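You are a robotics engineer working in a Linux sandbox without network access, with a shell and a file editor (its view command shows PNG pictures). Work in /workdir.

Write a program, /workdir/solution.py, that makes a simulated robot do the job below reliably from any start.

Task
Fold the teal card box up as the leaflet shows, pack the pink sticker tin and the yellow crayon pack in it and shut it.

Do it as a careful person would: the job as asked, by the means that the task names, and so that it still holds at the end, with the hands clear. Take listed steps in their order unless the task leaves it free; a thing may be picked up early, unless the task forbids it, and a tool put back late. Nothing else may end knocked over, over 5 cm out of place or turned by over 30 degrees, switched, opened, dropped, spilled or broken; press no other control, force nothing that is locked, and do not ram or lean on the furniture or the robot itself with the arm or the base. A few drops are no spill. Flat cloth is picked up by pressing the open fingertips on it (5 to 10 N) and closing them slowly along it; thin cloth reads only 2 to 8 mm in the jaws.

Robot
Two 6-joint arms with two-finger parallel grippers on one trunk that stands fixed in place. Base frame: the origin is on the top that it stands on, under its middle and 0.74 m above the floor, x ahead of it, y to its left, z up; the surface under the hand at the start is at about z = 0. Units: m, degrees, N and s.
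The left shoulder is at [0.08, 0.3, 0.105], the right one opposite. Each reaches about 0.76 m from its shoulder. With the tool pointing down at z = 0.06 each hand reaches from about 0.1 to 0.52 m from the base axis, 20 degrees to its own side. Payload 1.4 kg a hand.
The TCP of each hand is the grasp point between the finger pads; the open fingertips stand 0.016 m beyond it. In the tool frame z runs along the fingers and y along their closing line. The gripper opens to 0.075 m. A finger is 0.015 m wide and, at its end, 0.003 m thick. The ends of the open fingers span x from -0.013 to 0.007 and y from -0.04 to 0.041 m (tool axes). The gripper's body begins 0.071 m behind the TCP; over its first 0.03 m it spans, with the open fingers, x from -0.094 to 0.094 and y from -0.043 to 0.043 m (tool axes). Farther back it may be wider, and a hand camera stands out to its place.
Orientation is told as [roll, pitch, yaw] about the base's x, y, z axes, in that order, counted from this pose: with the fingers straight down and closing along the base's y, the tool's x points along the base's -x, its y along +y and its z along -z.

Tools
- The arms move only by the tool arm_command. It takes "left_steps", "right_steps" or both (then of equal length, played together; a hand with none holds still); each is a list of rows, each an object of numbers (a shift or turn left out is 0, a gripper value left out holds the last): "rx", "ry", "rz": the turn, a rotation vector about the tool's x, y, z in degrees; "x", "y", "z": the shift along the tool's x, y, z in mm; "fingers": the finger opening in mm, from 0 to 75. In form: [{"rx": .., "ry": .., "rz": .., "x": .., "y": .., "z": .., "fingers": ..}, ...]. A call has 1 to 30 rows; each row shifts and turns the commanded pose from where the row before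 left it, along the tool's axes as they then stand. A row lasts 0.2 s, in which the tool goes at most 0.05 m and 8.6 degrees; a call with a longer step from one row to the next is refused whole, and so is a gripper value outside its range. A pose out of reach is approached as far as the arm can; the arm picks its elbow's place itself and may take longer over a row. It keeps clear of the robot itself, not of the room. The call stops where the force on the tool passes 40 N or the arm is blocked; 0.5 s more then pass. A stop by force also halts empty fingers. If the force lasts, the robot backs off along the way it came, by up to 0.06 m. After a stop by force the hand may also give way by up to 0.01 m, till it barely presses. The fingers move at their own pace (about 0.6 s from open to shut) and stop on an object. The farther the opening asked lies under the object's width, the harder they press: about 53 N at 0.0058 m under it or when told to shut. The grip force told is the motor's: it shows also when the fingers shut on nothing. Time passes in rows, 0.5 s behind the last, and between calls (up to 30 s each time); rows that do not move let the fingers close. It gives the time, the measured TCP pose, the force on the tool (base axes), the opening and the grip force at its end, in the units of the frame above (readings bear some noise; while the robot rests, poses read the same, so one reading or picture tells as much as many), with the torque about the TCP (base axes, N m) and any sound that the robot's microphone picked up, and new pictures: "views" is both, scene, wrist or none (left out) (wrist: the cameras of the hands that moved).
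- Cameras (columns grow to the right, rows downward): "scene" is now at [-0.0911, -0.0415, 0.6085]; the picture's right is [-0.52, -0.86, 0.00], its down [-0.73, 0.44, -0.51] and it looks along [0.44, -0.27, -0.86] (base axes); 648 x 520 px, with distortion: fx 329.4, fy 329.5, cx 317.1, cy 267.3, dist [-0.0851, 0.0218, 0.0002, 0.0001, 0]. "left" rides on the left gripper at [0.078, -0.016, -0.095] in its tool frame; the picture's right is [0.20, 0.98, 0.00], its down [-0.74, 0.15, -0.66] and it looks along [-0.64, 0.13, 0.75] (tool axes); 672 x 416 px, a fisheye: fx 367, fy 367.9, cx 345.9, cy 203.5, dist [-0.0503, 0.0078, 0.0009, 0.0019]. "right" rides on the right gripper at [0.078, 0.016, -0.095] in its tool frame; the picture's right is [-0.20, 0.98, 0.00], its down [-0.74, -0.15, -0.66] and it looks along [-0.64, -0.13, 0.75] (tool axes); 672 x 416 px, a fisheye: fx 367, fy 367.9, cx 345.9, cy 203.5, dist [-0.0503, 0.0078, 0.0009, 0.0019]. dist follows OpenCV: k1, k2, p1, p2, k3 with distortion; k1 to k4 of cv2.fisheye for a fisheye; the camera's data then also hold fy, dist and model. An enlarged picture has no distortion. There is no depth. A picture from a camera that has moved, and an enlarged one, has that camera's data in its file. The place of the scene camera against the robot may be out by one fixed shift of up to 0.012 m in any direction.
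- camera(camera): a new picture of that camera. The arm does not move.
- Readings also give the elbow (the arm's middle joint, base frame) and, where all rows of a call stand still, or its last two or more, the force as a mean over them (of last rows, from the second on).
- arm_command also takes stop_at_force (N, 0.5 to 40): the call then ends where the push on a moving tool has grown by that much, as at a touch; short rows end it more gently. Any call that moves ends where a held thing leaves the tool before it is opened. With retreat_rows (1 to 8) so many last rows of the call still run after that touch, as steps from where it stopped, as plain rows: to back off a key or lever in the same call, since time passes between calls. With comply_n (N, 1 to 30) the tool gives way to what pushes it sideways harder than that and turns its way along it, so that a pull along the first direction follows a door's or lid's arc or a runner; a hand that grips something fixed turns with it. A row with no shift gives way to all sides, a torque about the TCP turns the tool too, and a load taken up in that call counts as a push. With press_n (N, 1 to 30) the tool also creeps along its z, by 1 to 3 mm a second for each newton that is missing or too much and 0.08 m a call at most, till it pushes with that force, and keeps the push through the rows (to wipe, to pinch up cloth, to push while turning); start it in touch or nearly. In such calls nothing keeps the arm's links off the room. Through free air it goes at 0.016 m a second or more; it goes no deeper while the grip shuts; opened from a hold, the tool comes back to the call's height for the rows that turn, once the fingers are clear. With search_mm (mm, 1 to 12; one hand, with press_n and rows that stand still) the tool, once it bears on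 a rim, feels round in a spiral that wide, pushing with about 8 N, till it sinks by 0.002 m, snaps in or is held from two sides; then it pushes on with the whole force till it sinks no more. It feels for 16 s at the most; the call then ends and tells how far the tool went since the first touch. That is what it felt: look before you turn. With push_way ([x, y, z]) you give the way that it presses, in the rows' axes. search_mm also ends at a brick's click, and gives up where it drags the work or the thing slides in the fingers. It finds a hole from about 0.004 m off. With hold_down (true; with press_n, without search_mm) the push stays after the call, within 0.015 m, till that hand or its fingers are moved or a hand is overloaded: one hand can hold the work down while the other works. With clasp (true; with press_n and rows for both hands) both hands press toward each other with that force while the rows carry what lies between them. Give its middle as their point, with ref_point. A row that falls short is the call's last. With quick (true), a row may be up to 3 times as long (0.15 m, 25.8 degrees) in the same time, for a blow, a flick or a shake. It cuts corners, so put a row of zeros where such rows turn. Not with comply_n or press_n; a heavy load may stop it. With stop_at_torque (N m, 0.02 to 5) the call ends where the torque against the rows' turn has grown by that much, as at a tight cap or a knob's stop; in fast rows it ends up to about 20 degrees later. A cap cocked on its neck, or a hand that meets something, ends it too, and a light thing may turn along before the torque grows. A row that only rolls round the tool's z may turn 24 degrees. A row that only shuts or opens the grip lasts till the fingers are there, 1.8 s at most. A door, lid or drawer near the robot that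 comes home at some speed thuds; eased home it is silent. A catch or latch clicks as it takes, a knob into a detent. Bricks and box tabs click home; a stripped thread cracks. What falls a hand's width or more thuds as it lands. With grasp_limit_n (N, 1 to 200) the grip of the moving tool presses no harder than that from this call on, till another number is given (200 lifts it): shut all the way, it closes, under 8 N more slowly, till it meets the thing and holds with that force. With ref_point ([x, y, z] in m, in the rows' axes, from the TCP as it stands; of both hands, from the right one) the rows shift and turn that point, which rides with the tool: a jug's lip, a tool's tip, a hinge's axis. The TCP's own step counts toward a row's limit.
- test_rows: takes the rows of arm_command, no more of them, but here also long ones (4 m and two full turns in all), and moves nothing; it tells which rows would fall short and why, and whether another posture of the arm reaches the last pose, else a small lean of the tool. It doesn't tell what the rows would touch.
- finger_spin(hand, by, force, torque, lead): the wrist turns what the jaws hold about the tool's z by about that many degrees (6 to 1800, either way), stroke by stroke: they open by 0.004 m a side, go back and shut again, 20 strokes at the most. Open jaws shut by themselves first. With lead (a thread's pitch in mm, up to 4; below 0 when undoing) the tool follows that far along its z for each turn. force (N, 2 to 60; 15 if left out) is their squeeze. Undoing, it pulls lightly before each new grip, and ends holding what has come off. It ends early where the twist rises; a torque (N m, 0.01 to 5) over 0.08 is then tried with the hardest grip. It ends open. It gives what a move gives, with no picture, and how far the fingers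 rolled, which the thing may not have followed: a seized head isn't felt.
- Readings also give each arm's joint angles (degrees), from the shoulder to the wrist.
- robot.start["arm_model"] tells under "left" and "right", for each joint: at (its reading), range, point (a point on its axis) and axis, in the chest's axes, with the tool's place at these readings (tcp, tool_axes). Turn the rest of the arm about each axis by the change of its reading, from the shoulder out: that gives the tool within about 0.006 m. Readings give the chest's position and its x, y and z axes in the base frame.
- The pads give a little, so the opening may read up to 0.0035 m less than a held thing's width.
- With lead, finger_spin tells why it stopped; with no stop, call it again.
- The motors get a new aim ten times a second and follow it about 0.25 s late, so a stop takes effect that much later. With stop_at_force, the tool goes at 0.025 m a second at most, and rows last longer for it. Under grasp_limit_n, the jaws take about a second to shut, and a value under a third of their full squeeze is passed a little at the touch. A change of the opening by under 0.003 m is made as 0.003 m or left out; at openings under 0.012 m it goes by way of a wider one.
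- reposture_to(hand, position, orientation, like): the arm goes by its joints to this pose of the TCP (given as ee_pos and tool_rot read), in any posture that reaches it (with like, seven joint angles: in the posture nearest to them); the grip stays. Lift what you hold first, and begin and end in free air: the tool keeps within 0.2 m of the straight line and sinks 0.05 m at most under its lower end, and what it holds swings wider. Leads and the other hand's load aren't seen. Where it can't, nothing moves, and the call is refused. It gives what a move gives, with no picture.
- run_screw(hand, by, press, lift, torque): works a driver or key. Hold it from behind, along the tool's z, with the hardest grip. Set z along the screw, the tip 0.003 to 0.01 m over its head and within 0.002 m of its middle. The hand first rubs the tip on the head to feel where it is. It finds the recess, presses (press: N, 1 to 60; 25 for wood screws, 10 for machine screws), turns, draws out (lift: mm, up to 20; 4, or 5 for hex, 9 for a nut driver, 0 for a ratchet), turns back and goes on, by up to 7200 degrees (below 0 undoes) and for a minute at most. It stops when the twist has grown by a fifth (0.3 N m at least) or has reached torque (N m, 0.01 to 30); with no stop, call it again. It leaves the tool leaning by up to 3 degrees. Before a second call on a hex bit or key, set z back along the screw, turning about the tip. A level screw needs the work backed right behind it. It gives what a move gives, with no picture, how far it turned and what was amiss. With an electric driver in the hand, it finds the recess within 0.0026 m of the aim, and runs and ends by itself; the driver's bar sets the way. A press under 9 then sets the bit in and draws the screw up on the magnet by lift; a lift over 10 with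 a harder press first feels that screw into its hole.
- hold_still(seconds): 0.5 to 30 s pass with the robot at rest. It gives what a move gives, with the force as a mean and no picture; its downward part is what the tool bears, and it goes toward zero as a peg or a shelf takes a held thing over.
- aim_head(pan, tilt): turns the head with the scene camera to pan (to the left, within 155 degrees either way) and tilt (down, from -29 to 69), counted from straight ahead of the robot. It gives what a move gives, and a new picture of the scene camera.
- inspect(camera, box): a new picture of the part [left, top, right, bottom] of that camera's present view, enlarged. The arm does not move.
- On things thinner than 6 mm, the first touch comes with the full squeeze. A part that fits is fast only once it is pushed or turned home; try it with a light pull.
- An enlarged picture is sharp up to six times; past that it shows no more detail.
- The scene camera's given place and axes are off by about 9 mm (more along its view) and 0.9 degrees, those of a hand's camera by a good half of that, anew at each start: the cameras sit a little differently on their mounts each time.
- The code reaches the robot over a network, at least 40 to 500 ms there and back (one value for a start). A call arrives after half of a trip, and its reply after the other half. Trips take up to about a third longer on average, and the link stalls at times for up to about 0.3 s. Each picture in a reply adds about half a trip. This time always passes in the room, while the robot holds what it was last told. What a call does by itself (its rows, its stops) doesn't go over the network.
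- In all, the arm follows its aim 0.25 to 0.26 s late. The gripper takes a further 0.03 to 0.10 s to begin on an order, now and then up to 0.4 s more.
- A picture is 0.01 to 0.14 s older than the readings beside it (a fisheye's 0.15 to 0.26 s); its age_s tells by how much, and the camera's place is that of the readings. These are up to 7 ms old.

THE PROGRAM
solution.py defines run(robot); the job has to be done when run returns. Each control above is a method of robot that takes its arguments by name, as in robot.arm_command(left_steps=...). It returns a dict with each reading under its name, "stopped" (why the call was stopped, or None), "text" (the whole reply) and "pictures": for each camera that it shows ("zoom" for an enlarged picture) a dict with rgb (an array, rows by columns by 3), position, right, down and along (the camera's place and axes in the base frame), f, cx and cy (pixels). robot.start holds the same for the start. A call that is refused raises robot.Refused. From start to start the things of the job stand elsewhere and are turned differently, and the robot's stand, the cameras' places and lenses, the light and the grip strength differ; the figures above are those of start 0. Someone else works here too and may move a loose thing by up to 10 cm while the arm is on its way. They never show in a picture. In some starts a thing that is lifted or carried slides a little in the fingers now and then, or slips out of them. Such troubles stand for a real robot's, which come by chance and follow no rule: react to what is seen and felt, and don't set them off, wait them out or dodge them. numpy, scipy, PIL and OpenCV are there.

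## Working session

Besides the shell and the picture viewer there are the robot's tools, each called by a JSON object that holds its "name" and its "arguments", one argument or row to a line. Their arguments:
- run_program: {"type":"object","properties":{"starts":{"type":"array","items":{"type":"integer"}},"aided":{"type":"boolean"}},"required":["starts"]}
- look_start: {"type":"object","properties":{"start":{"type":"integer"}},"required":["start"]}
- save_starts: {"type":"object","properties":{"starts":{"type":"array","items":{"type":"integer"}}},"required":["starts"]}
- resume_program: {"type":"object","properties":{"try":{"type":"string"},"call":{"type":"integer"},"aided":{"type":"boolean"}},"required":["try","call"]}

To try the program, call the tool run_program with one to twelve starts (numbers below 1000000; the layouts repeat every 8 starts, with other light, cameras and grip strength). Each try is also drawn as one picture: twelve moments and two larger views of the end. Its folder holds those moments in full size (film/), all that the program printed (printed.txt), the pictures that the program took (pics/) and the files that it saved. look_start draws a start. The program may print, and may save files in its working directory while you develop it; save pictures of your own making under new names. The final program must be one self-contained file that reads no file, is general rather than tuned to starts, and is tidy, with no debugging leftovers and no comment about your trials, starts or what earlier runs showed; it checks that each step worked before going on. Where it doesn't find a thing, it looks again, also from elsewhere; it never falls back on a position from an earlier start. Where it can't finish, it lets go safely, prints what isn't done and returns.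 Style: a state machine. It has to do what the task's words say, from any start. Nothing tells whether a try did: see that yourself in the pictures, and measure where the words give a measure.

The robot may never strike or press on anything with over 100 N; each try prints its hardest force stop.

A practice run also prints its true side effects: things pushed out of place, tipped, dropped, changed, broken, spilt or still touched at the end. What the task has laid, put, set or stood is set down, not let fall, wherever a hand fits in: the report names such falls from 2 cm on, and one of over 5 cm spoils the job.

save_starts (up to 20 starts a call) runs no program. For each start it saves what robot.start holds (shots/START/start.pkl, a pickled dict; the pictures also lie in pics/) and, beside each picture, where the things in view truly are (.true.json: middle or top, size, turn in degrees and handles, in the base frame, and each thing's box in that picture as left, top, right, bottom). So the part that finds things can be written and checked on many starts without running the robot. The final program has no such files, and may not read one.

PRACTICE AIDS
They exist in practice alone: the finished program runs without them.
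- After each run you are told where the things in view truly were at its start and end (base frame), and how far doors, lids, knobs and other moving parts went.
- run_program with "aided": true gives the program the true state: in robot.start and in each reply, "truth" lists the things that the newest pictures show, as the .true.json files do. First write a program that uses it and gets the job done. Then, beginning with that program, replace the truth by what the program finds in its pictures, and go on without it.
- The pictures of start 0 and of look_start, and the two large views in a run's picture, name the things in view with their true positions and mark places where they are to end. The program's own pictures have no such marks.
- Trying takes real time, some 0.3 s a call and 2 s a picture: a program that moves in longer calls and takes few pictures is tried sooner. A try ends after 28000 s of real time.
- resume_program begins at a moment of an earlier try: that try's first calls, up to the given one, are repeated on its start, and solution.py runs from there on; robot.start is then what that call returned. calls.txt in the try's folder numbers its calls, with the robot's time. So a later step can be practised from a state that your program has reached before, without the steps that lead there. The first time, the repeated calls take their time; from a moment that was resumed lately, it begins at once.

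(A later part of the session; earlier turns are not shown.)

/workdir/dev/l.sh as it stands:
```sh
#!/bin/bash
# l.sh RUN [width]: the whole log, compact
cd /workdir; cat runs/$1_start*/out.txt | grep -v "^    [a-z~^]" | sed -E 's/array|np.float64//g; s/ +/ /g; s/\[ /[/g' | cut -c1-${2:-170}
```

```bash
cd /workdir; dev/l.sh 071 260
```

```text
-- TuckFlap 10.9 left (0, 110, 75, -25, 1) [0. -79.] [0. -76.6] call 762
 hold r tip [-0.2 -79. 61.8] lag [2.4 10.4 0.2] F [-2.2 -2.7 11.4] gap 0.0 box 255 -55 -35 0 
 pushed l tip [-0. 17.8 149.1] lag [0.3 1.1 -0.1] F [2.6 1.6 1.3] gap 0.0 box 255 -55 -35 0 l=37 bw=90
 over l tip [-0.8 -1.1 129.3] lag [0.2 -0.4 1.6] F [0. 0.7 2.5] gap 0.0 box 253 -59 -35 0 l=52 bw=90
 taken r tip [-1.3 -67.4 133.1] lag [-0.4 0.9 1.7] F [0.2 -1.8 1.9] gap 0.0 box 253 -59 -35 0 lf=76 l=53 bw=90
 backing l tip [-1.7 87.1 43.3] lag [-0.7 0.4 -0.7] F [1.6 0.8 -0.2] gap 0.0 box 253 -59 -35 0 lf=76 l=54 bw=90
 poke 57 78 given 0.0 r tip [-0.4 -68.2 126. ] lag [0.5 1.3 2. ] F [-0.3 -0.8 1.6] gap 0.0 box 253 -59 -35 0 llw=87 lf=78 l=57 bw=89
 poke 59 94 given 0.0 r tip [-2. -66.5 113.4] lag [-0.5 -0. 2. ] F [0.7 -1.6 2. ] gap 0.0 box 253 -59 -35 0 llw=87 lf=89 l=61 bw=88
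 poke 62 107 given 0.1 r tip [-2. -62. 101.7] lag [-1.5 -0.5 0.9] F [0.1 -3.6 2.6] gap 0.0 box 253 -59 -35 0 llw=88 lf=104 l=65 bw=88
 poke 65 115 given 0.4 r tip [-2.6 -61.2 93.8] lag [-2.2 -1.8 0.2] F [-0.2 -4.6 1.3] gap 0.0 box 254 -59 -35 0 llw=88 lf=110 l=68 bw=87
 poke 66 116 given 0.5 r tip [-2.6 -60. 91.1] lag [-2.9 -2.1 -0.6] F [-0.4 -4.2 2.4] gap 0.0 box 254 -59 -35 0 llw=88 lf=113 l=70 bw=87
 poke 71 116 given 0.6 r tip [-1.6 -61.6 79.4] lag [-2.6 -1.8 -0.6] F [-1.3 -3.3 2.8] gap 0.0 box 254 -59 -35 0 llw=88 lf=115 l=75 bw=86
 poke 75 114 given 0.6 r tip [-1.6 -63.6 68.4] lag [-2.2 -1.5 -1.4] F [-0.3 -2.5 1.5] gap 0.0 box 254 -59 -35 0 llw=88 lf=114 l=79 lbe=89 rbe=89 bw=87
 eased r tip [-1. -74.3 70.6] lag [0.7 0.5 1.4] F [-0.4 0.3 0.7] gap 0.0 box 254 -59 -35 0 llw=88 lf=94 l=78 lbe=89 rbe=89 bw=87 lfe=90
 SET r tip [-0.6 -100. 77. ] lag [0.3 0.9 -0.2] F [0.9 0.4 -0.4] gap 0.0 box 253 -59 -35 0 llw=88 lf=94 wt=86 l=78 fw=90 iw=93 rs=89 lbe=89 rlw=88 rbe=89 bw=87 ls=89 lfe=90
 SET l tip [-19.2 115.5 65.2] lag [-1.3 -0.9 0.4] F [0.3 -0.1 -1.9] gap 0.0 box 253 -59 -35 0 llw=88 lf=94 wt=86 l=78 fw=90 iw=93 rs=89 lbe=89 rlw=88 rbe=89 bw=87 ls=89 lfe=90
 look 202 0.88 at [253. -59. -35.] err [-6.1 3.3 1.5] rbe+3 lbe+3 wt+4 iw-3 lf-17 | | STATE 793
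-- PressLid 20.0 left call 793
 down l tip [-1.6 -47.7 71.1] lag [-1.6 -1.3 0.7] F [-0.3 0.1 2.5] gap 0.0 box 253 -59 -35 0 lf=90 l=89
 press l tip [-1.7 -48. 57.4] lag [-1.5 -1.8 -0.1] F [-0.9 1.3 10.2] gap 0.0 box 253 -59 -35 0 lf=86 l=94 bw=88
 SET l tip [-0.7 -48.4 86. ] lag [-0.6 -2.1 -6.5] F [-2.2 2.3 -1. ] gap 0.0 box 253 -59 -35 0 llw=88 lf=86 wt=86 l=94 fw=90 iw=93 rs=90 lbe=90 rlw=88 rbe=90 bw=88 ls=90 lfe=90
 look 256 0.92 at [253. -59. -35.] err [-6.1 3.2 1.5] wt+4 iw-3 lf-12 | | STATE 800
 SET l tip [-211.8 384. 186.8] lag [-0.1 0.4 -0.2] F [0.1 0.2 0.2] gap 0.0 box 253 -59 -35 0 llw=88 lf=86 wt=86 l=94 fw=90 iw=93 rs=90 lbe=90 rlw=88 rbe=90 bw=88 ls=90 lfe=90
```

View /workdir/runs/071_start6/film.png

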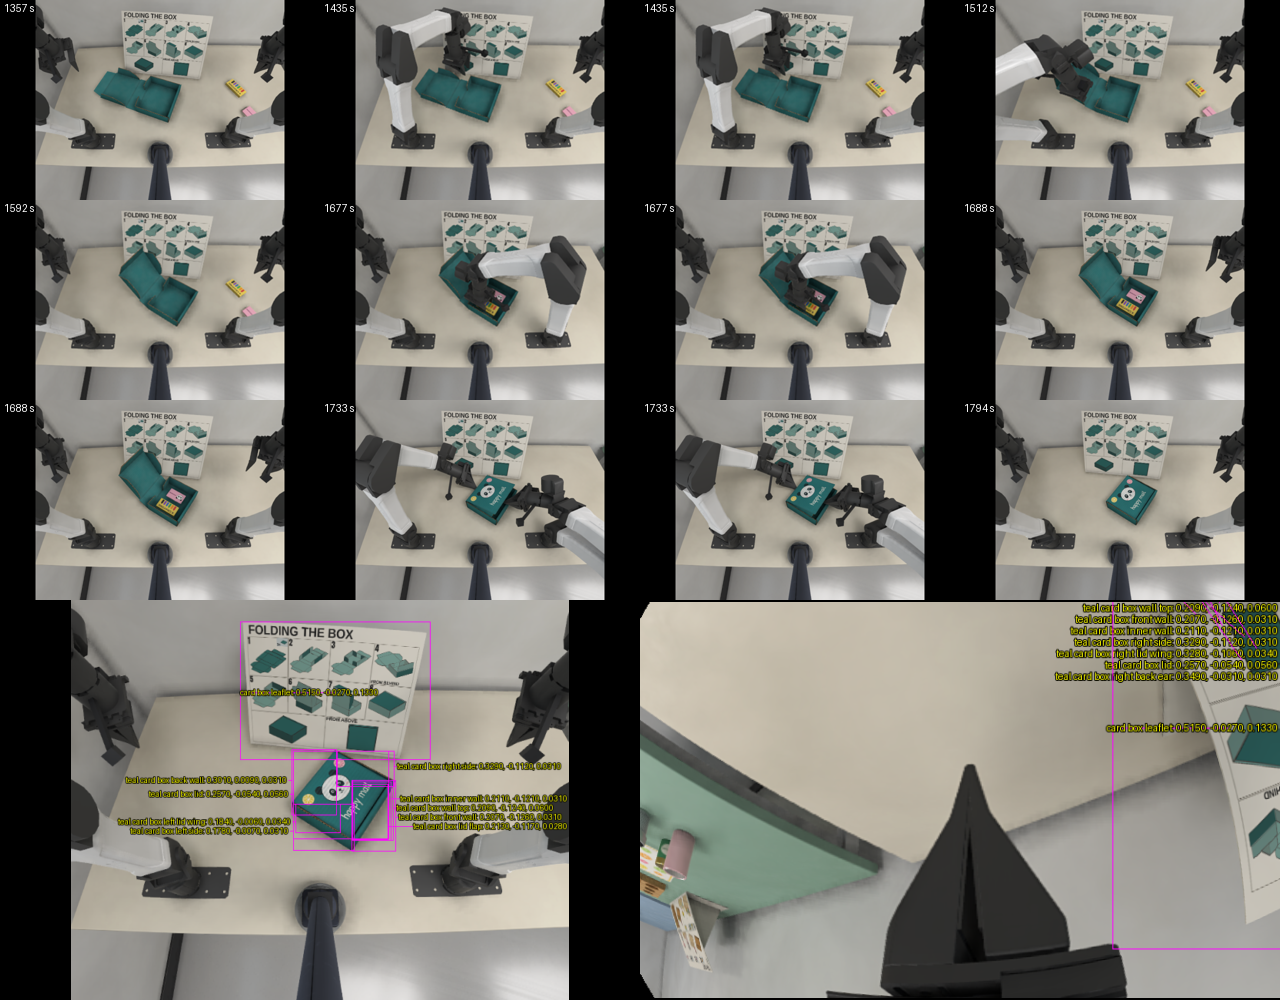

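```bash
cd /workdir; rm -rf /tmp/src_071; cp -r src /tmp/src_071; cat src/a_geom.py src/b_rig.py
```

```text
import contextlib
import functools
import itertools
import math
import re

import cv2
import numpy as np
from scipy.spatial import ConvexHull, cKDTree
from scipy.spatial.transform import Rotation

HANDS = ("left", "right")
OTHER = {"left": "right", "right": "left"}


# ---------------------------------------------------------------- frames (4 x 4, mm, degrees)

def shift(x=0.0, y=0.0, z=0.0):
    frame = np.eye(4)
    frame[:3, 3] = x, y, z
    return frame


def spin(axis, angle):
    i, j = {"x": (1, 2), "y": (2, 0), "z": (0, 1)}[axis]
    c, s = math.cos(math.radians(angle)), math.sin(math.radians(angle))
    frame = np.eye(4)
    frame[i, i], frame[i, j], frame[j, i], frame[j, j] = c, -s, s, c
    return frame


def twist(vector):
    """Frame from a rotation vector and a shift."""
    frame = shift(*vector[3:6])
    frame[:3, :3] = cv2.Rodrigues(np.radians(vector[:3]))[0]
    return frame


def untwist(frame):
    return np.r_[Rotation.from_matrix(frame[:3, :3]).as_rotvec(degrees=True), frame[:3, 3]]


def inverse(frame):
    out = np.eye(4)
    out[:3, :3] = frame[:3, :3].T
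    out[:3, 3] = -out[:3, :3] @ frame[:3, 3]
    return out


def carry(frame, points):
    return np.asarray(points, float) @ frame[:3, :3].T + frame[:3, 3]


def planar(x, y, yaw):
    return shift(x, y) @ spin("z", yaw)


def unplanar(frame):
    return np.array([frame[0, 3], frame[1, 3], math.degrees(math.atan2(frame[1, 0], frame[0, 0]))])


def between(a, b, step, turn):
    """Poses from a (left out) to b, at most step mm and turn degrees apart."""
    change = untwist(inverse(a) @ b)
    count = math.ceil(max(np.linalg.norm(change[3:]) / step, np.linalg.norm(change[:3]) / turn, 0.5) - 1e-6)
    return [a @ twist(change * (i + 1) / count) for i in range(count)]


def unit(vector):
    return vector / (np.linalg.norm(vector, axis=-1, keepdims=True) + 1e-12)


def dot(a, b):
    return (a * b).sum(-1)


def cross(a, b):
    return a[..., [1, 2, 0]] * b[..., [2, 0, 1]] - a[..., [2, 0, 1]] * b[..., [1, 2, 0]]


# ---------------------------------------------------------------- the arms

FOOT = {"left": np.array([60.0, 300.0, 0.0]), "right": np.array([60.0, -300.0, 0.0])}
SHOULDER_OUT, SHOULDER_UP = 20.0, 105.0
UPPER_ARM, FOREARM, WRIST_LINK, ELBOW_BEND = 264.0, 252.2, 73.9, math.radians(13.76)
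WRIST_IN_TOOL = np.array([-44.1, 0.0, -166.5])
JOINT_RANGE = np.array([[-148, 148], [-88, 118], [29, 175], [-88, 88], [-88, 88], [-118, 118]], float)
UP = np.array([0.0, 0.0, 1.0])
DOWN = np.diag([-1.0, 1.0, -1.0, 1.0])
TIP = 16.0
WIDE = 75.0


def arm_plane(azimuth):
    c, s = np.cos(azimuth), np.sin(azimuth)
    return np.stack([c, s, 0 * c], -1), np.stack([-s, c, 0 * c], -1)


def joints_for(hand, pose):
    """Joint angles for one tool pose or a stack of them."""
    x, z = pose[..., :3, 0], pose[..., :3, 2]
    wrist = pose[..., :3, 3] + pose[..., :3, :3] @ WRIST_IN_TOOL - FOOT[hand]
    azimuth = np.arctan2(wrist[..., 1], wrist[..., 0])
    out, side = arm_plane(azimuth)
    pitch = np.arctan2(dot(z, out), z[..., 2]) % (2 * np.pi)
    normal = out * np.cos(pitch)[..., None] - UP * np.sin(pitch)[..., None]
    reach = dot(wrist, out) - SHOULDER_OUT - WRIST_LINK * np.sin(pitch)
    height = wrist[..., 2] - SHOULDER_UP - WRIST_LINK * np.cos(pitch)
    elbow = np.arccos(np.clip((reach ** 2 + height ** 2 - UPPER_ARM ** 2 - FOREARM ** 2) / (2 * UPPER_ARM * FOREARM), -1, 1))
    shoulder = np.arctan2(reach, height) - np.arctan2(FOREARM * np.sin(elbow), UPPER_ARM + FOREARM * np.cos(elbow))
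    return np.degrees(np.stack([azimuth, shoulder, elbow + ELBOW_BEND, pitch - shoulder - elbow - ELBOW_BEND,
                                np.arcsin(np.clip(dot(z, side), -1, 1)),
                                np.arctan2(dot(x, cross(z, normal)), dot(x, normal))], -1))


def chain(hand, joints):
    """Tool pose, and for upper arm, forearm and wrist link the root, the direction and the inward normal."""
    q = np.radians(joints)[..., None]
    out, side = arm_plane(q[..., 0, 0])
    q2, q3, q4, q5, q6 = (q[..., i, :] for i in range(1, 6))
    root, links = FOOT[hand] + out * SHOULDER_OUT + UP * SHOULDER_UP, []
    for length, angle in (UPPER_ARM, q2), (FOREARM, q2 + q3 - ELBOW_BEND), (WRIST_LINK, q2 + q3 + q4):
        along, normal = out * np.sin(angle) + UP * np.cos(angle), out * np.cos(angle) - UP * np.sin(angle)
        links.append(np.stack([root, along, normal], -2))
        root = root + length * along
    z = along * np.cos(q5) + side * np.sin(q5)
    x = normal * np.cos(q6) + cross(z, normal) * np.sin(q6)
    pose = np.zeros(z.shape[:-1] + (4, 4))
    pose[..., :3, :3] = np.stack([x, cross(z, x), z], -1)
    pose[..., :3, 3] = root - pose[..., :3, :3] @ WRIST_IN_TOOL
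    pose[..., 3, 3] = 1.0
    return pose, links


def pose_at(hand, joints):
    return chain(hand, joints)[0]


def joint_room(joints):
    return np.minimum(joints - JOINT_RANGE[:, 0], JOINT_RANGE[:, 1] - joints).min(-1)


# Balls that cover the robot, the radius last: x, y from the pad, z for a finger; x, y, z for the left hand; along and inward for a link.
FINGER_BALLS = np.array([[0, 2, 11, 5], [-2, 3, 2, 7], [-6, 4, -9, 9], [-18, 5, -14, 8], [-6, 8, -27, 12], [-30, 8, -30, 12],
                         [-8, 13, -48, 15], [-35, 13, -50, 15], [-60, 13, -54, 13]], float)
HAND_BALLS = np.array([[x, y, -78, 17] for x in (-80, -44, -8) for y in (-30, 0, 30)]
                      + [[-44, 0, -105, 32], [-44, 0, -135, 32], [15, -5, -95, 12], [48, -10, -100, 12], [85, -17, -104, 22]], float)
LINK_BALLS = [np.array([[0, 0, 42], [55, 0, 42], [110, 0, 38], [165, 0, 38], [215, 0, 40], [264, 0, 48]], float),
              np.array([[40, -45, 40], [95, -40, 36], [150, -30, 34], [200, -18, 34], [252, 0, 38]], float),
              np.array([[37, -25, 36], [74, 0, 36], [74, -45, 34]], float)]
FINGER_COUNT = 2 * len(FINGER_BALLS)
HAND_COUNT = FINGER_COUNT + len(HAND_BALLS)
BALL_RADII = np.concatenate([FINGER_BALLS[:, 3], FINGER_BALLS[:, 3], HAND_BALLS[:, 3], *(link[:, 2] for link in LINK_BALLS)])


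def hand_balls(poses, gap, camera_side):
    finger = FINGER_BALLS[:, :3] + [0, gap / 2, 0]
    local = np.vstack([finger, finger * [1, -1, 1], HAND_BALLS[:, :3] * np.where(HAND_BALLS[:, :1] > 0, [1, camera_side, 1], 1)])
    return local @ poses[..., :3, :3].swapaxes(-1, -2) + poses[..., None, :3, 3]


def balls(hand, joints, gap):
    """Centres of the balls that cover an arm, for a stack of joint angles."""
    pose, links = chain(hand, joints)
    return np.concatenate([hand_balls(pose, gap, 1 if hand == "left" else -1)]
                          + [link[:, :1] + cover[:, :2] @ link[:, 1:] for link, cover in zip(links, LINK_BALLS)], 1)


def fingertip(frame, flip, offset=0.0):
    """Tool pose with the fingers along the frame's -z, closing along its y, their middle offset along y from its origin."""
    return frame @ shift(0, offset, TIP) @ spin("z", 0 if flip > 0 else 180) @ DOWN


# ---------------------------------------------------------------- the box

# Each panel has a frame on its crease: x along the crease, y out over the panel, z off its inner face.
# name: (parent, crease middle x, y, direction, outline)
def mirrored(half):
    return half + [(-x, y) for x, y in half[::-1]]


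def ear(way):
    return [(way * x, y) for x, y in [(-25.6, 0), (-25.6, 60.4), (17.5, 60.4), (27.7, 40.5), (27.7, 0)]]


def wing(way):
    return [(way * x, y) for x, y in [(-71, 0), (-68.9, 9.5), (-61.9, 19.6), (-50.6, 29.7), (-34.8, 39.8), (-15.4, 49.4),
                                      (49.9, 49.4), (69.4, 0)]]


SIDE = mirrored([(79.5, 0), (79.5, 58.2)])
PANELS = {
    "base": (None, 0, 0, 0, mirrored([(91.5, -81.5), (91.5, 81.5)])),
    "right side": ("base", 91.5, 0, -90, SIDE),
    "left side": ("base", -91.5, 0, 90, SIDE),
    "right front ear": ("right side", 77.9, 28.7, -90, ear(-1)),
    "right back ear": ("right side", -77.9, 28.7, 90, ear(1)),
    "left front ear": ("left side", -77.9, 28.7, 90, ear(1)),
    "left back ear": ("left side", 77.9, 28.7, -90, ear(-1)),
    "front wall": ("base", 0, -81.4, 180, mirrored([(93.3, 0), (93.3, 58)])),
    "wall top": ("front wall", 0, 58, 0, mirrored([(88.7, 0), (88.7, 6.8)])),
    "inner wall": ("wall top", 0, 6.8, 0, mirrored([(88.8, 0), (86, 56.5), (68, 56.5), (66.4, 59.5), (34.6, 59.5), (32.6, 56.5)])),
    "back wall": ("base", 0, 81.6, 0, mirrored([(92, 0), (92, 58.2)])),
    "lid": ("back wall", 0, 58.2, 0, mirrored([(87.9, 0), (87.9, 153.2)])),
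    "right lid wing": ("lid", 87.9, 77, -90, wing(-1)),
    "left lid wing": ("lid", -87.9, 77, 90, wing(1)),
    "lid flap": ("lid", 0, 153.2, 0, mirrored([(82.5, 0), (70.8, 49.6)])),
}
SIDES = ("right side", "left side")
EARS = ("right back ear", "left back ear", "right front ear", "left front ear")
FRONT = ("front wall", "wall top", "inner wall")
HINGES = ("back wall", "lid")
LID_PARTS = ("right lid wing", "left lid wing", "lid flap")
CARD = 3.0
HOME = np.eye(4)
CREASE = {name: shift(x, y) @ spin("z", way) for name, (_, x, y, way, _) in PANELS.items()}
OUTLINE = {name: np.array(panel[4], float) for name, panel in PANELS.items()}
EDGE = {name: outline[:, 1].max() for name, outline in OUTLINE.items()} | {"inner wall": 56.5}


class Box:
    """Where the box lies and how far each crease is folded."""

    def __init__(self, place, folds=None):
        self.place = place
        self.folds = dict.fromkeys(PANELS, 0.0) | (folds or {})

    def changed(self, place=None, folds=None):
        return Box(self.place if place is None else place, self.folds | (folds or {}))

    def frames(self):
        frames = {None: self.place @ shift(z=CARD / 2)}
        for name, panel in PANELS.items():
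            frames[name] = frames[panel[0]] @ CREASE[name] @ spin("x", self.folds[name])
        del frames[None]
        return frames

    def crease(self, name):
        """The panel's frame as it would be with its own crease flat."""
        return self.frames()[name] @ spin("x", -self.folds[name])

    def edge_height(self, name):
        return carry(self.frames()[name], [0, EDGE[name], -CARD / 2])[2]

    def corners(self):
        return {name: carry(frame, np.c_[OUTLINE[name], np.zeros(len(OUTLINE[name]))]) for name, frame in self.frames().items()}

    def blocks(self, skip=()):
        """The panels that stand up from the table, as (frame, half sizes)."""
        out, corners = [], self.corners()
        for name, frame in self.frames().items():
            if name not in skip and corners[name][:, 2].max() > 6:
                low, high = OUTLINE[name].min(0), OUTLINE[name].max(0)
                out.append((frame @ shift(*(low + high) / 2), np.r_[(high - low) / 2, CARD / 2]))
        return out


# ---------------------------------------------------------------- keeping clear

MAST_ROOM, MAST_LEAN = 42.0, 0.1
FOOT_PLATE = np.array([48.0, 112.0, 48.0])
IS_LINK = np.arange(len(BALL_RADII)) >= HAND_COUNT
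GUARDED_RADII = BALL_RADII + np.r_[np.zeros(len(BALL_RADII) - 2), 4, 9]
ARM_ROOM = (GUARDED_RADII[:, None] + GUARDED_RADII + np.where(IS_LINK[:, None] | IS_LINK, 20.0, 6.0)).astype(np.float32)


def arms_apart(mine, theirs):
    """Least distance between each of a stack of one arm's covers and one cover of the other arm."""
    square = dot(mine, mine)[..., None] + dot(theirs, theirs)[:, None] - 2 * mine @ theirs.transpose(0, 2, 1)
    return (np.sqrt(np.maximum(square, 0)) - ARM_ROOM).min((1, 2, 3))


class Room:
    """What an arm keeps clear of: blocks (frame, half sizes), the table, the robot's body and the other arm."""

    def __init__(self, blocks, offsets, other=None):
        self.blocks, self.offsets, self.other = blocks, offsets, other
        self.frames = np.array([inverse(frame)[:3] for frame, _ in blocks]).reshape(-1, 3, 4)
        self.halves = np.array([half for _, half in blocks]).reshape(-1, 3)

    def including(self, blocks, other=None):
        return Room(self.blocks + blocks, self.offsets, other)

    def distance(self, points):
        if not len(self.frames):
            return np.full(points.shape[:-1], np.inf)
        local = (points @ self.frames[:, :, :3].reshape(-1, 3).T).reshape(*points.shape[:-1], -1, 3) + self.frames[:, :, 3]
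        outside = np.abs(local) - self.halves
        return (np.linalg.norm(np.maximum(outside, 0), axis=-1) + np.minimum(outside.max(-1), 0)).min(-1)

    def covers(self, hand, joints, gap):
        """For each row of joint angles, the arm's balls as they lie and as the robot, which guards itself, reads them."""
        joints = np.atleast_2d(joints)
        return np.stack([balls(hand, joints, gap), balls(hand, joints - self.offsets[hand], gap)], 1)

    def joint_room(self, hand, joints):
        return np.minimum(joint_room(joints) + 1, joint_room(joints - self.offsets[hand]))

    def clearance(self, hand, joints, gap, touching=False):
        """Least distance for each row of joint angles; with touching, the fingers may meet the table."""
        covers = self.covers(hand, joints, gap)
        true, read = covers[:, 0], covers[:, 1]
        height = true[..., 2] + np.where(np.arange(len(BALL_RADII)) < FINGER_COUNT, 100.0 * touching, 0.0)
        mast = np.hypot(read[..., 0] + MAST_LEAN * read[..., 2], read[..., 1]) - MAST_ROOM
        distance = np.minimum(np.minimum(height, mast), self.distance(true))
        grip = read[:, :HAND_COUNT]
        own = np.linalg.norm(grip[:, :, None] - read[:, None, HAND_COUNT:HAND_COUNT + 5], axis=-1).min(-1) - 66
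        foot = np.linalg.norm(np.maximum(np.abs(grip - FOOT[hand]) - FOOT_PLATE, 0), axis=-1)
        distance[:, :HAND_COUNT] = np.minimum(distance[:, :HAND_COUNT], np.minimum(own, foot))
        least = np.minimum((distance - BALL_RADII).min(1), 4 * self.joint_room(hand, joints))
        return least if self.other is None else np.minimum(least, arms_apart(covers, self.other))


def joint_line(a, b, step=2.5):
    return np.linspace(a, b, int(np.abs((b - a) * [1.3, 1.3, 1, 0.7, 0.7, 0.5]).max() / step) + 2)


def find_way(room, hand, start, goal, gap, want=14.0):
    """Joint angles that lead from start to goal clear of the room, or None."""
    ends = np.array([start, goal])
    at_ends = np.minimum(room.clearance(hand, ends, gap) - 1.5, want)

    def free(a, b):
        line = joint_line(a, b)
        away = np.abs(line[:, None] - ends).max(-1)
        return (room.clearance(hand, line, gap) >= np.minimum(want, (at_ends + 0.8 * np.maximum(away - 2, 0)).min(1))).all()

    def shortened(way):
        out, i = [way[0]], 0
        while i < len(way) - 1:
            i = next((j for j in range(len(way) - 1, i + 1, -1) if free(way[i], way[j])), i + 1)
            out.append(way[i])
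        return out

    if free(start, goal):
        return [start, goal]
    for rise in (40, 80, 140):
        lifted = np.clip(joints_for(hand, shift(z=rise) @ pose_at(hand, ends)), JOINT_RANGE[:, 0] + 7, JOINT_RANGE[:, 1] - 7)
        way = [start, *lifted, goal]
        if all(free(a, b) for a, b in zip(way, way[1:])):
            return shortened(way)
    chance = np.random.default_rng(0)
    trees = [[[start]], [[goal]]]
    low = np.maximum(ends.min(0) - [35, 45, 45, 60, 50, 40], JOINT_RANGE[:, 0] + 4)
    high = np.minimum(ends.max(0) + [35, 15, 30, 30, 50, 40], JOINT_RANGE[:, 1] - 4)
    for turn in range(1500):
        mine, theirs = trees[turn % 2], trees[1 - turn % 2]
        target = chance.uniform(low, high)
        branch = min(mine, key=lambda way: np.linalg.norm(way[-1] - target))
        target = branch[-1] + unit(target - branch[-1]) * chance.uniform(8, 45)
        if free(branch[-1], target):
            mine.append(branch + [target])
            nearest = min(theirs, key=lambda way: np.linalg.norm(way[-1] - target))
            if free(target, nearest[-1]):
                way = mine[-1] + nearest[::-1]
                return shortened(way if turn % 2 == 0 else way[::-1])
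    return None


# ---------------------------------------------------------------- driving the arms

class Hitch(Exception):
    """A step did not go as planned."""


class Stuck(Exception):
    """The job can't be finished."""


ROW_KEYS = ("rx", "ry", "rz", "x", "y", "z")


class Arm:
    """One arm. Poses are true ones: the offsets found for its joints stand between them and the readings."""

    def __init__(self, rig, hand):
        self.rig, self.hand = rig, hand
        self.offsets = rig.offsets[hand]
        self.command = self.reading()
        self.command_known, self.engaged, self.loaded = False, False, False

    def other(self):
        return self.rig.arms[OTHER[self.hand]]

    def reading(self):
        reply = self.rig.reply
        pose = shift(*np.array(reply[self.hand + "_ee_pos"]) * 1000)
        pose[:3, :3] = Rotation.from_euler("xyz", reply[self.hand + "_tool_rot"], degrees=True).as_matrix() @ DOWN[:3, :3]
        return pose

    def joints(self):
        return joints_for(self.hand, self.reading()) + self.offsets

    def pose(self):
        return pose_at(self.hand, self.joints())

    def aim(self):
        return pose_at(self.hand, joints_for(self.hand, self.command) + self.offsets)

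    def gap(self):
        return self.rig.reply[self.hand + "_finger_gap"] * 1000

    def force(self):
        return np.array(self.rig.reply[self.hand + "_ft_force"])

    def torque(self):
        return np.array(self.rig.reply[self.hand + "_ft_torque"])

    def play(self, poses, gaps=None, push=-UP, **options):
        """Go through the poses, a row for each. Card that slides out from between the fingers is no reason to stop."""
        gaps, self.engaged = [gaps] * len(poses) if np.ndim(gaps) == 0 else gaps, True
        ahead = list(zip(pose_at(self.hand, joints_for(self.hand, np.array(poses)) - self.offsets), gaps))
        while ahead:
            steps, last = [], self.command
            for pose, gap in ahead:
                steps += [(step, gap) for step in between(last, pose, 48, 8.4)]
                last = pose
            rows = [dict(zip(ROW_KEYS, map(float, untwist(inverse(start) @ step))))
                    | ({} if gap is None else {"fingers": float(np.clip(gap, 0, WIDE))})
                    for start, (step, gap) in zip([self.command] + [step for step, _ in steps], steps[:30])]
            if "press_n" in options:
                options["push_way"] = [float(v) for v in push @ self.command[:3, :3]]
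            reply = self.rig.ask("arm_command", **{self.hand + "_steps": rows}, **options)
            trouble = reply["stopped"] or next((value for key, value in reply.items() if "out of reach" in key), None)
            if trouble:
                self.command, self.command_known = self.reading(), False
                slid = re.search(r"row (\d+).*left the tool", trouble)
                if not slid:
                    raise Hitch(f"{self.hand} arm: {trouble}")
                P(trouble)
                ahead = steps[int(slid[1]):]
                continue
            self.command, ahead = steps[len(rows) - 1][0].copy(), steps[len(rows):]
            if "press_n" in options:
                self.command[:3, 3] += push * ((self.reading() - self.command)[:3, 3] @ push)
                self.command_known = False
        return self.rig.reply

    def move(self, poses, gap=None, step=20.0, turn=5.0, **options):
        """Go through the poses along straight lines."""
        starts = [self.aim(), *poses]
        self.play([pose for a, b in zip(starts, poses) for pose in between(a, b, step, turn)], gap, **options)

    def stay(self, rows, gap=None, **options):
        return self.play([self.aim()] * rows, gap, **options)

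    def within_reach(self, pose):
        joints = np.clip(joints_for(self.hand, pose) - self.offsets, JOINT_RANGE[:, 0] + 1.5, JOINT_RANGE[:, 1] - 1.5)
        return pose_at(self.hand, joints + self.offsets)

    def rise(self, height, gap=None, step=12.0):
        self.play([self.within_reach(pose) for pose in between(self.aim(), shift(z=height) @ self.aim(), step, 5)], gap)

    def back_off(self, distance):
        """Draw the fingers out along themselves."""
        self.play([self.within_reach(pose) for pose in between(self.aim(), self.aim() @ shift(z=-distance), 15, 5)])

    def resync(self):
        """Pressing moves the commanded pose by an untold amount; in free air, set it anew."""
        if self.command_known:
            return
        pose = self.reading()
        turn = Rotation.from_matrix(pose[:3, :3] @ DOWN[:3, :3]).as_euler("xyz", degrees=True)
        try:
            self.rig.ask("reposture_to", hand=self.hand, position=[float(v) for v in pose[:3, 3] / 1000],
                         orientation=[float(v) for v in turn], like=self.rig.reply[self.hand + "_joint angles"])
            self.command, self.command_known = pose, True
        except Hitch as hitch:
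            P(hitch)
            self.command[2, 3] = pose[2, 3]

    def travel(self, goal, room, gap=None, **options):
        """Go to a pose or to joint angles by a way that is clear."""
        self.resync()
        goal = joints_for(self.hand, goal) if goal.ndim == 2 else goal
        start = joints_for(self.hand, self.aim())
        if np.abs(goal - start).max() < 1.5 and gap is None:
            return
        other = self.other()
        room = room.including([], room.covers(other.hand, other.joints(), other.gap())[0])
        way = find_way(room, self.hand, start, goal, max(self.gap(), gap or 0))
        if way is None:
            raise Hitch(f"no clear way for the {self.hand} arm")
        self.play(pose_at(self.hand, np.vstack([joint_line(a, b, 5.0)[1:] for a, b in zip(way, way[1:])])), gap, **options)
        self.engaged = False


class Rig:
    """The robot, its newest readings and its two arms."""

    def __init__(self, robot):
        self.robot, self.reply, self.clicks = robot, robot.start, 0
        self.offsets = {hand: np.zeros(6) for hand in HANDS}
        self.arms = {hand: Arm(self, hand) for hand in HANDS}

    def ask(self, control, **arguments):
        try:
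            reply = getattr(self.robot, control)(**arguments)
        except self.robot.Refused as refusal:
            raise Hitch(f"{control} refused: {refusal}") from refusal
        if "left_ee_pos" in reply:
            self.reply = reply
        self.clicks += str(reply.get("heard")).count("click")
        return reply
```

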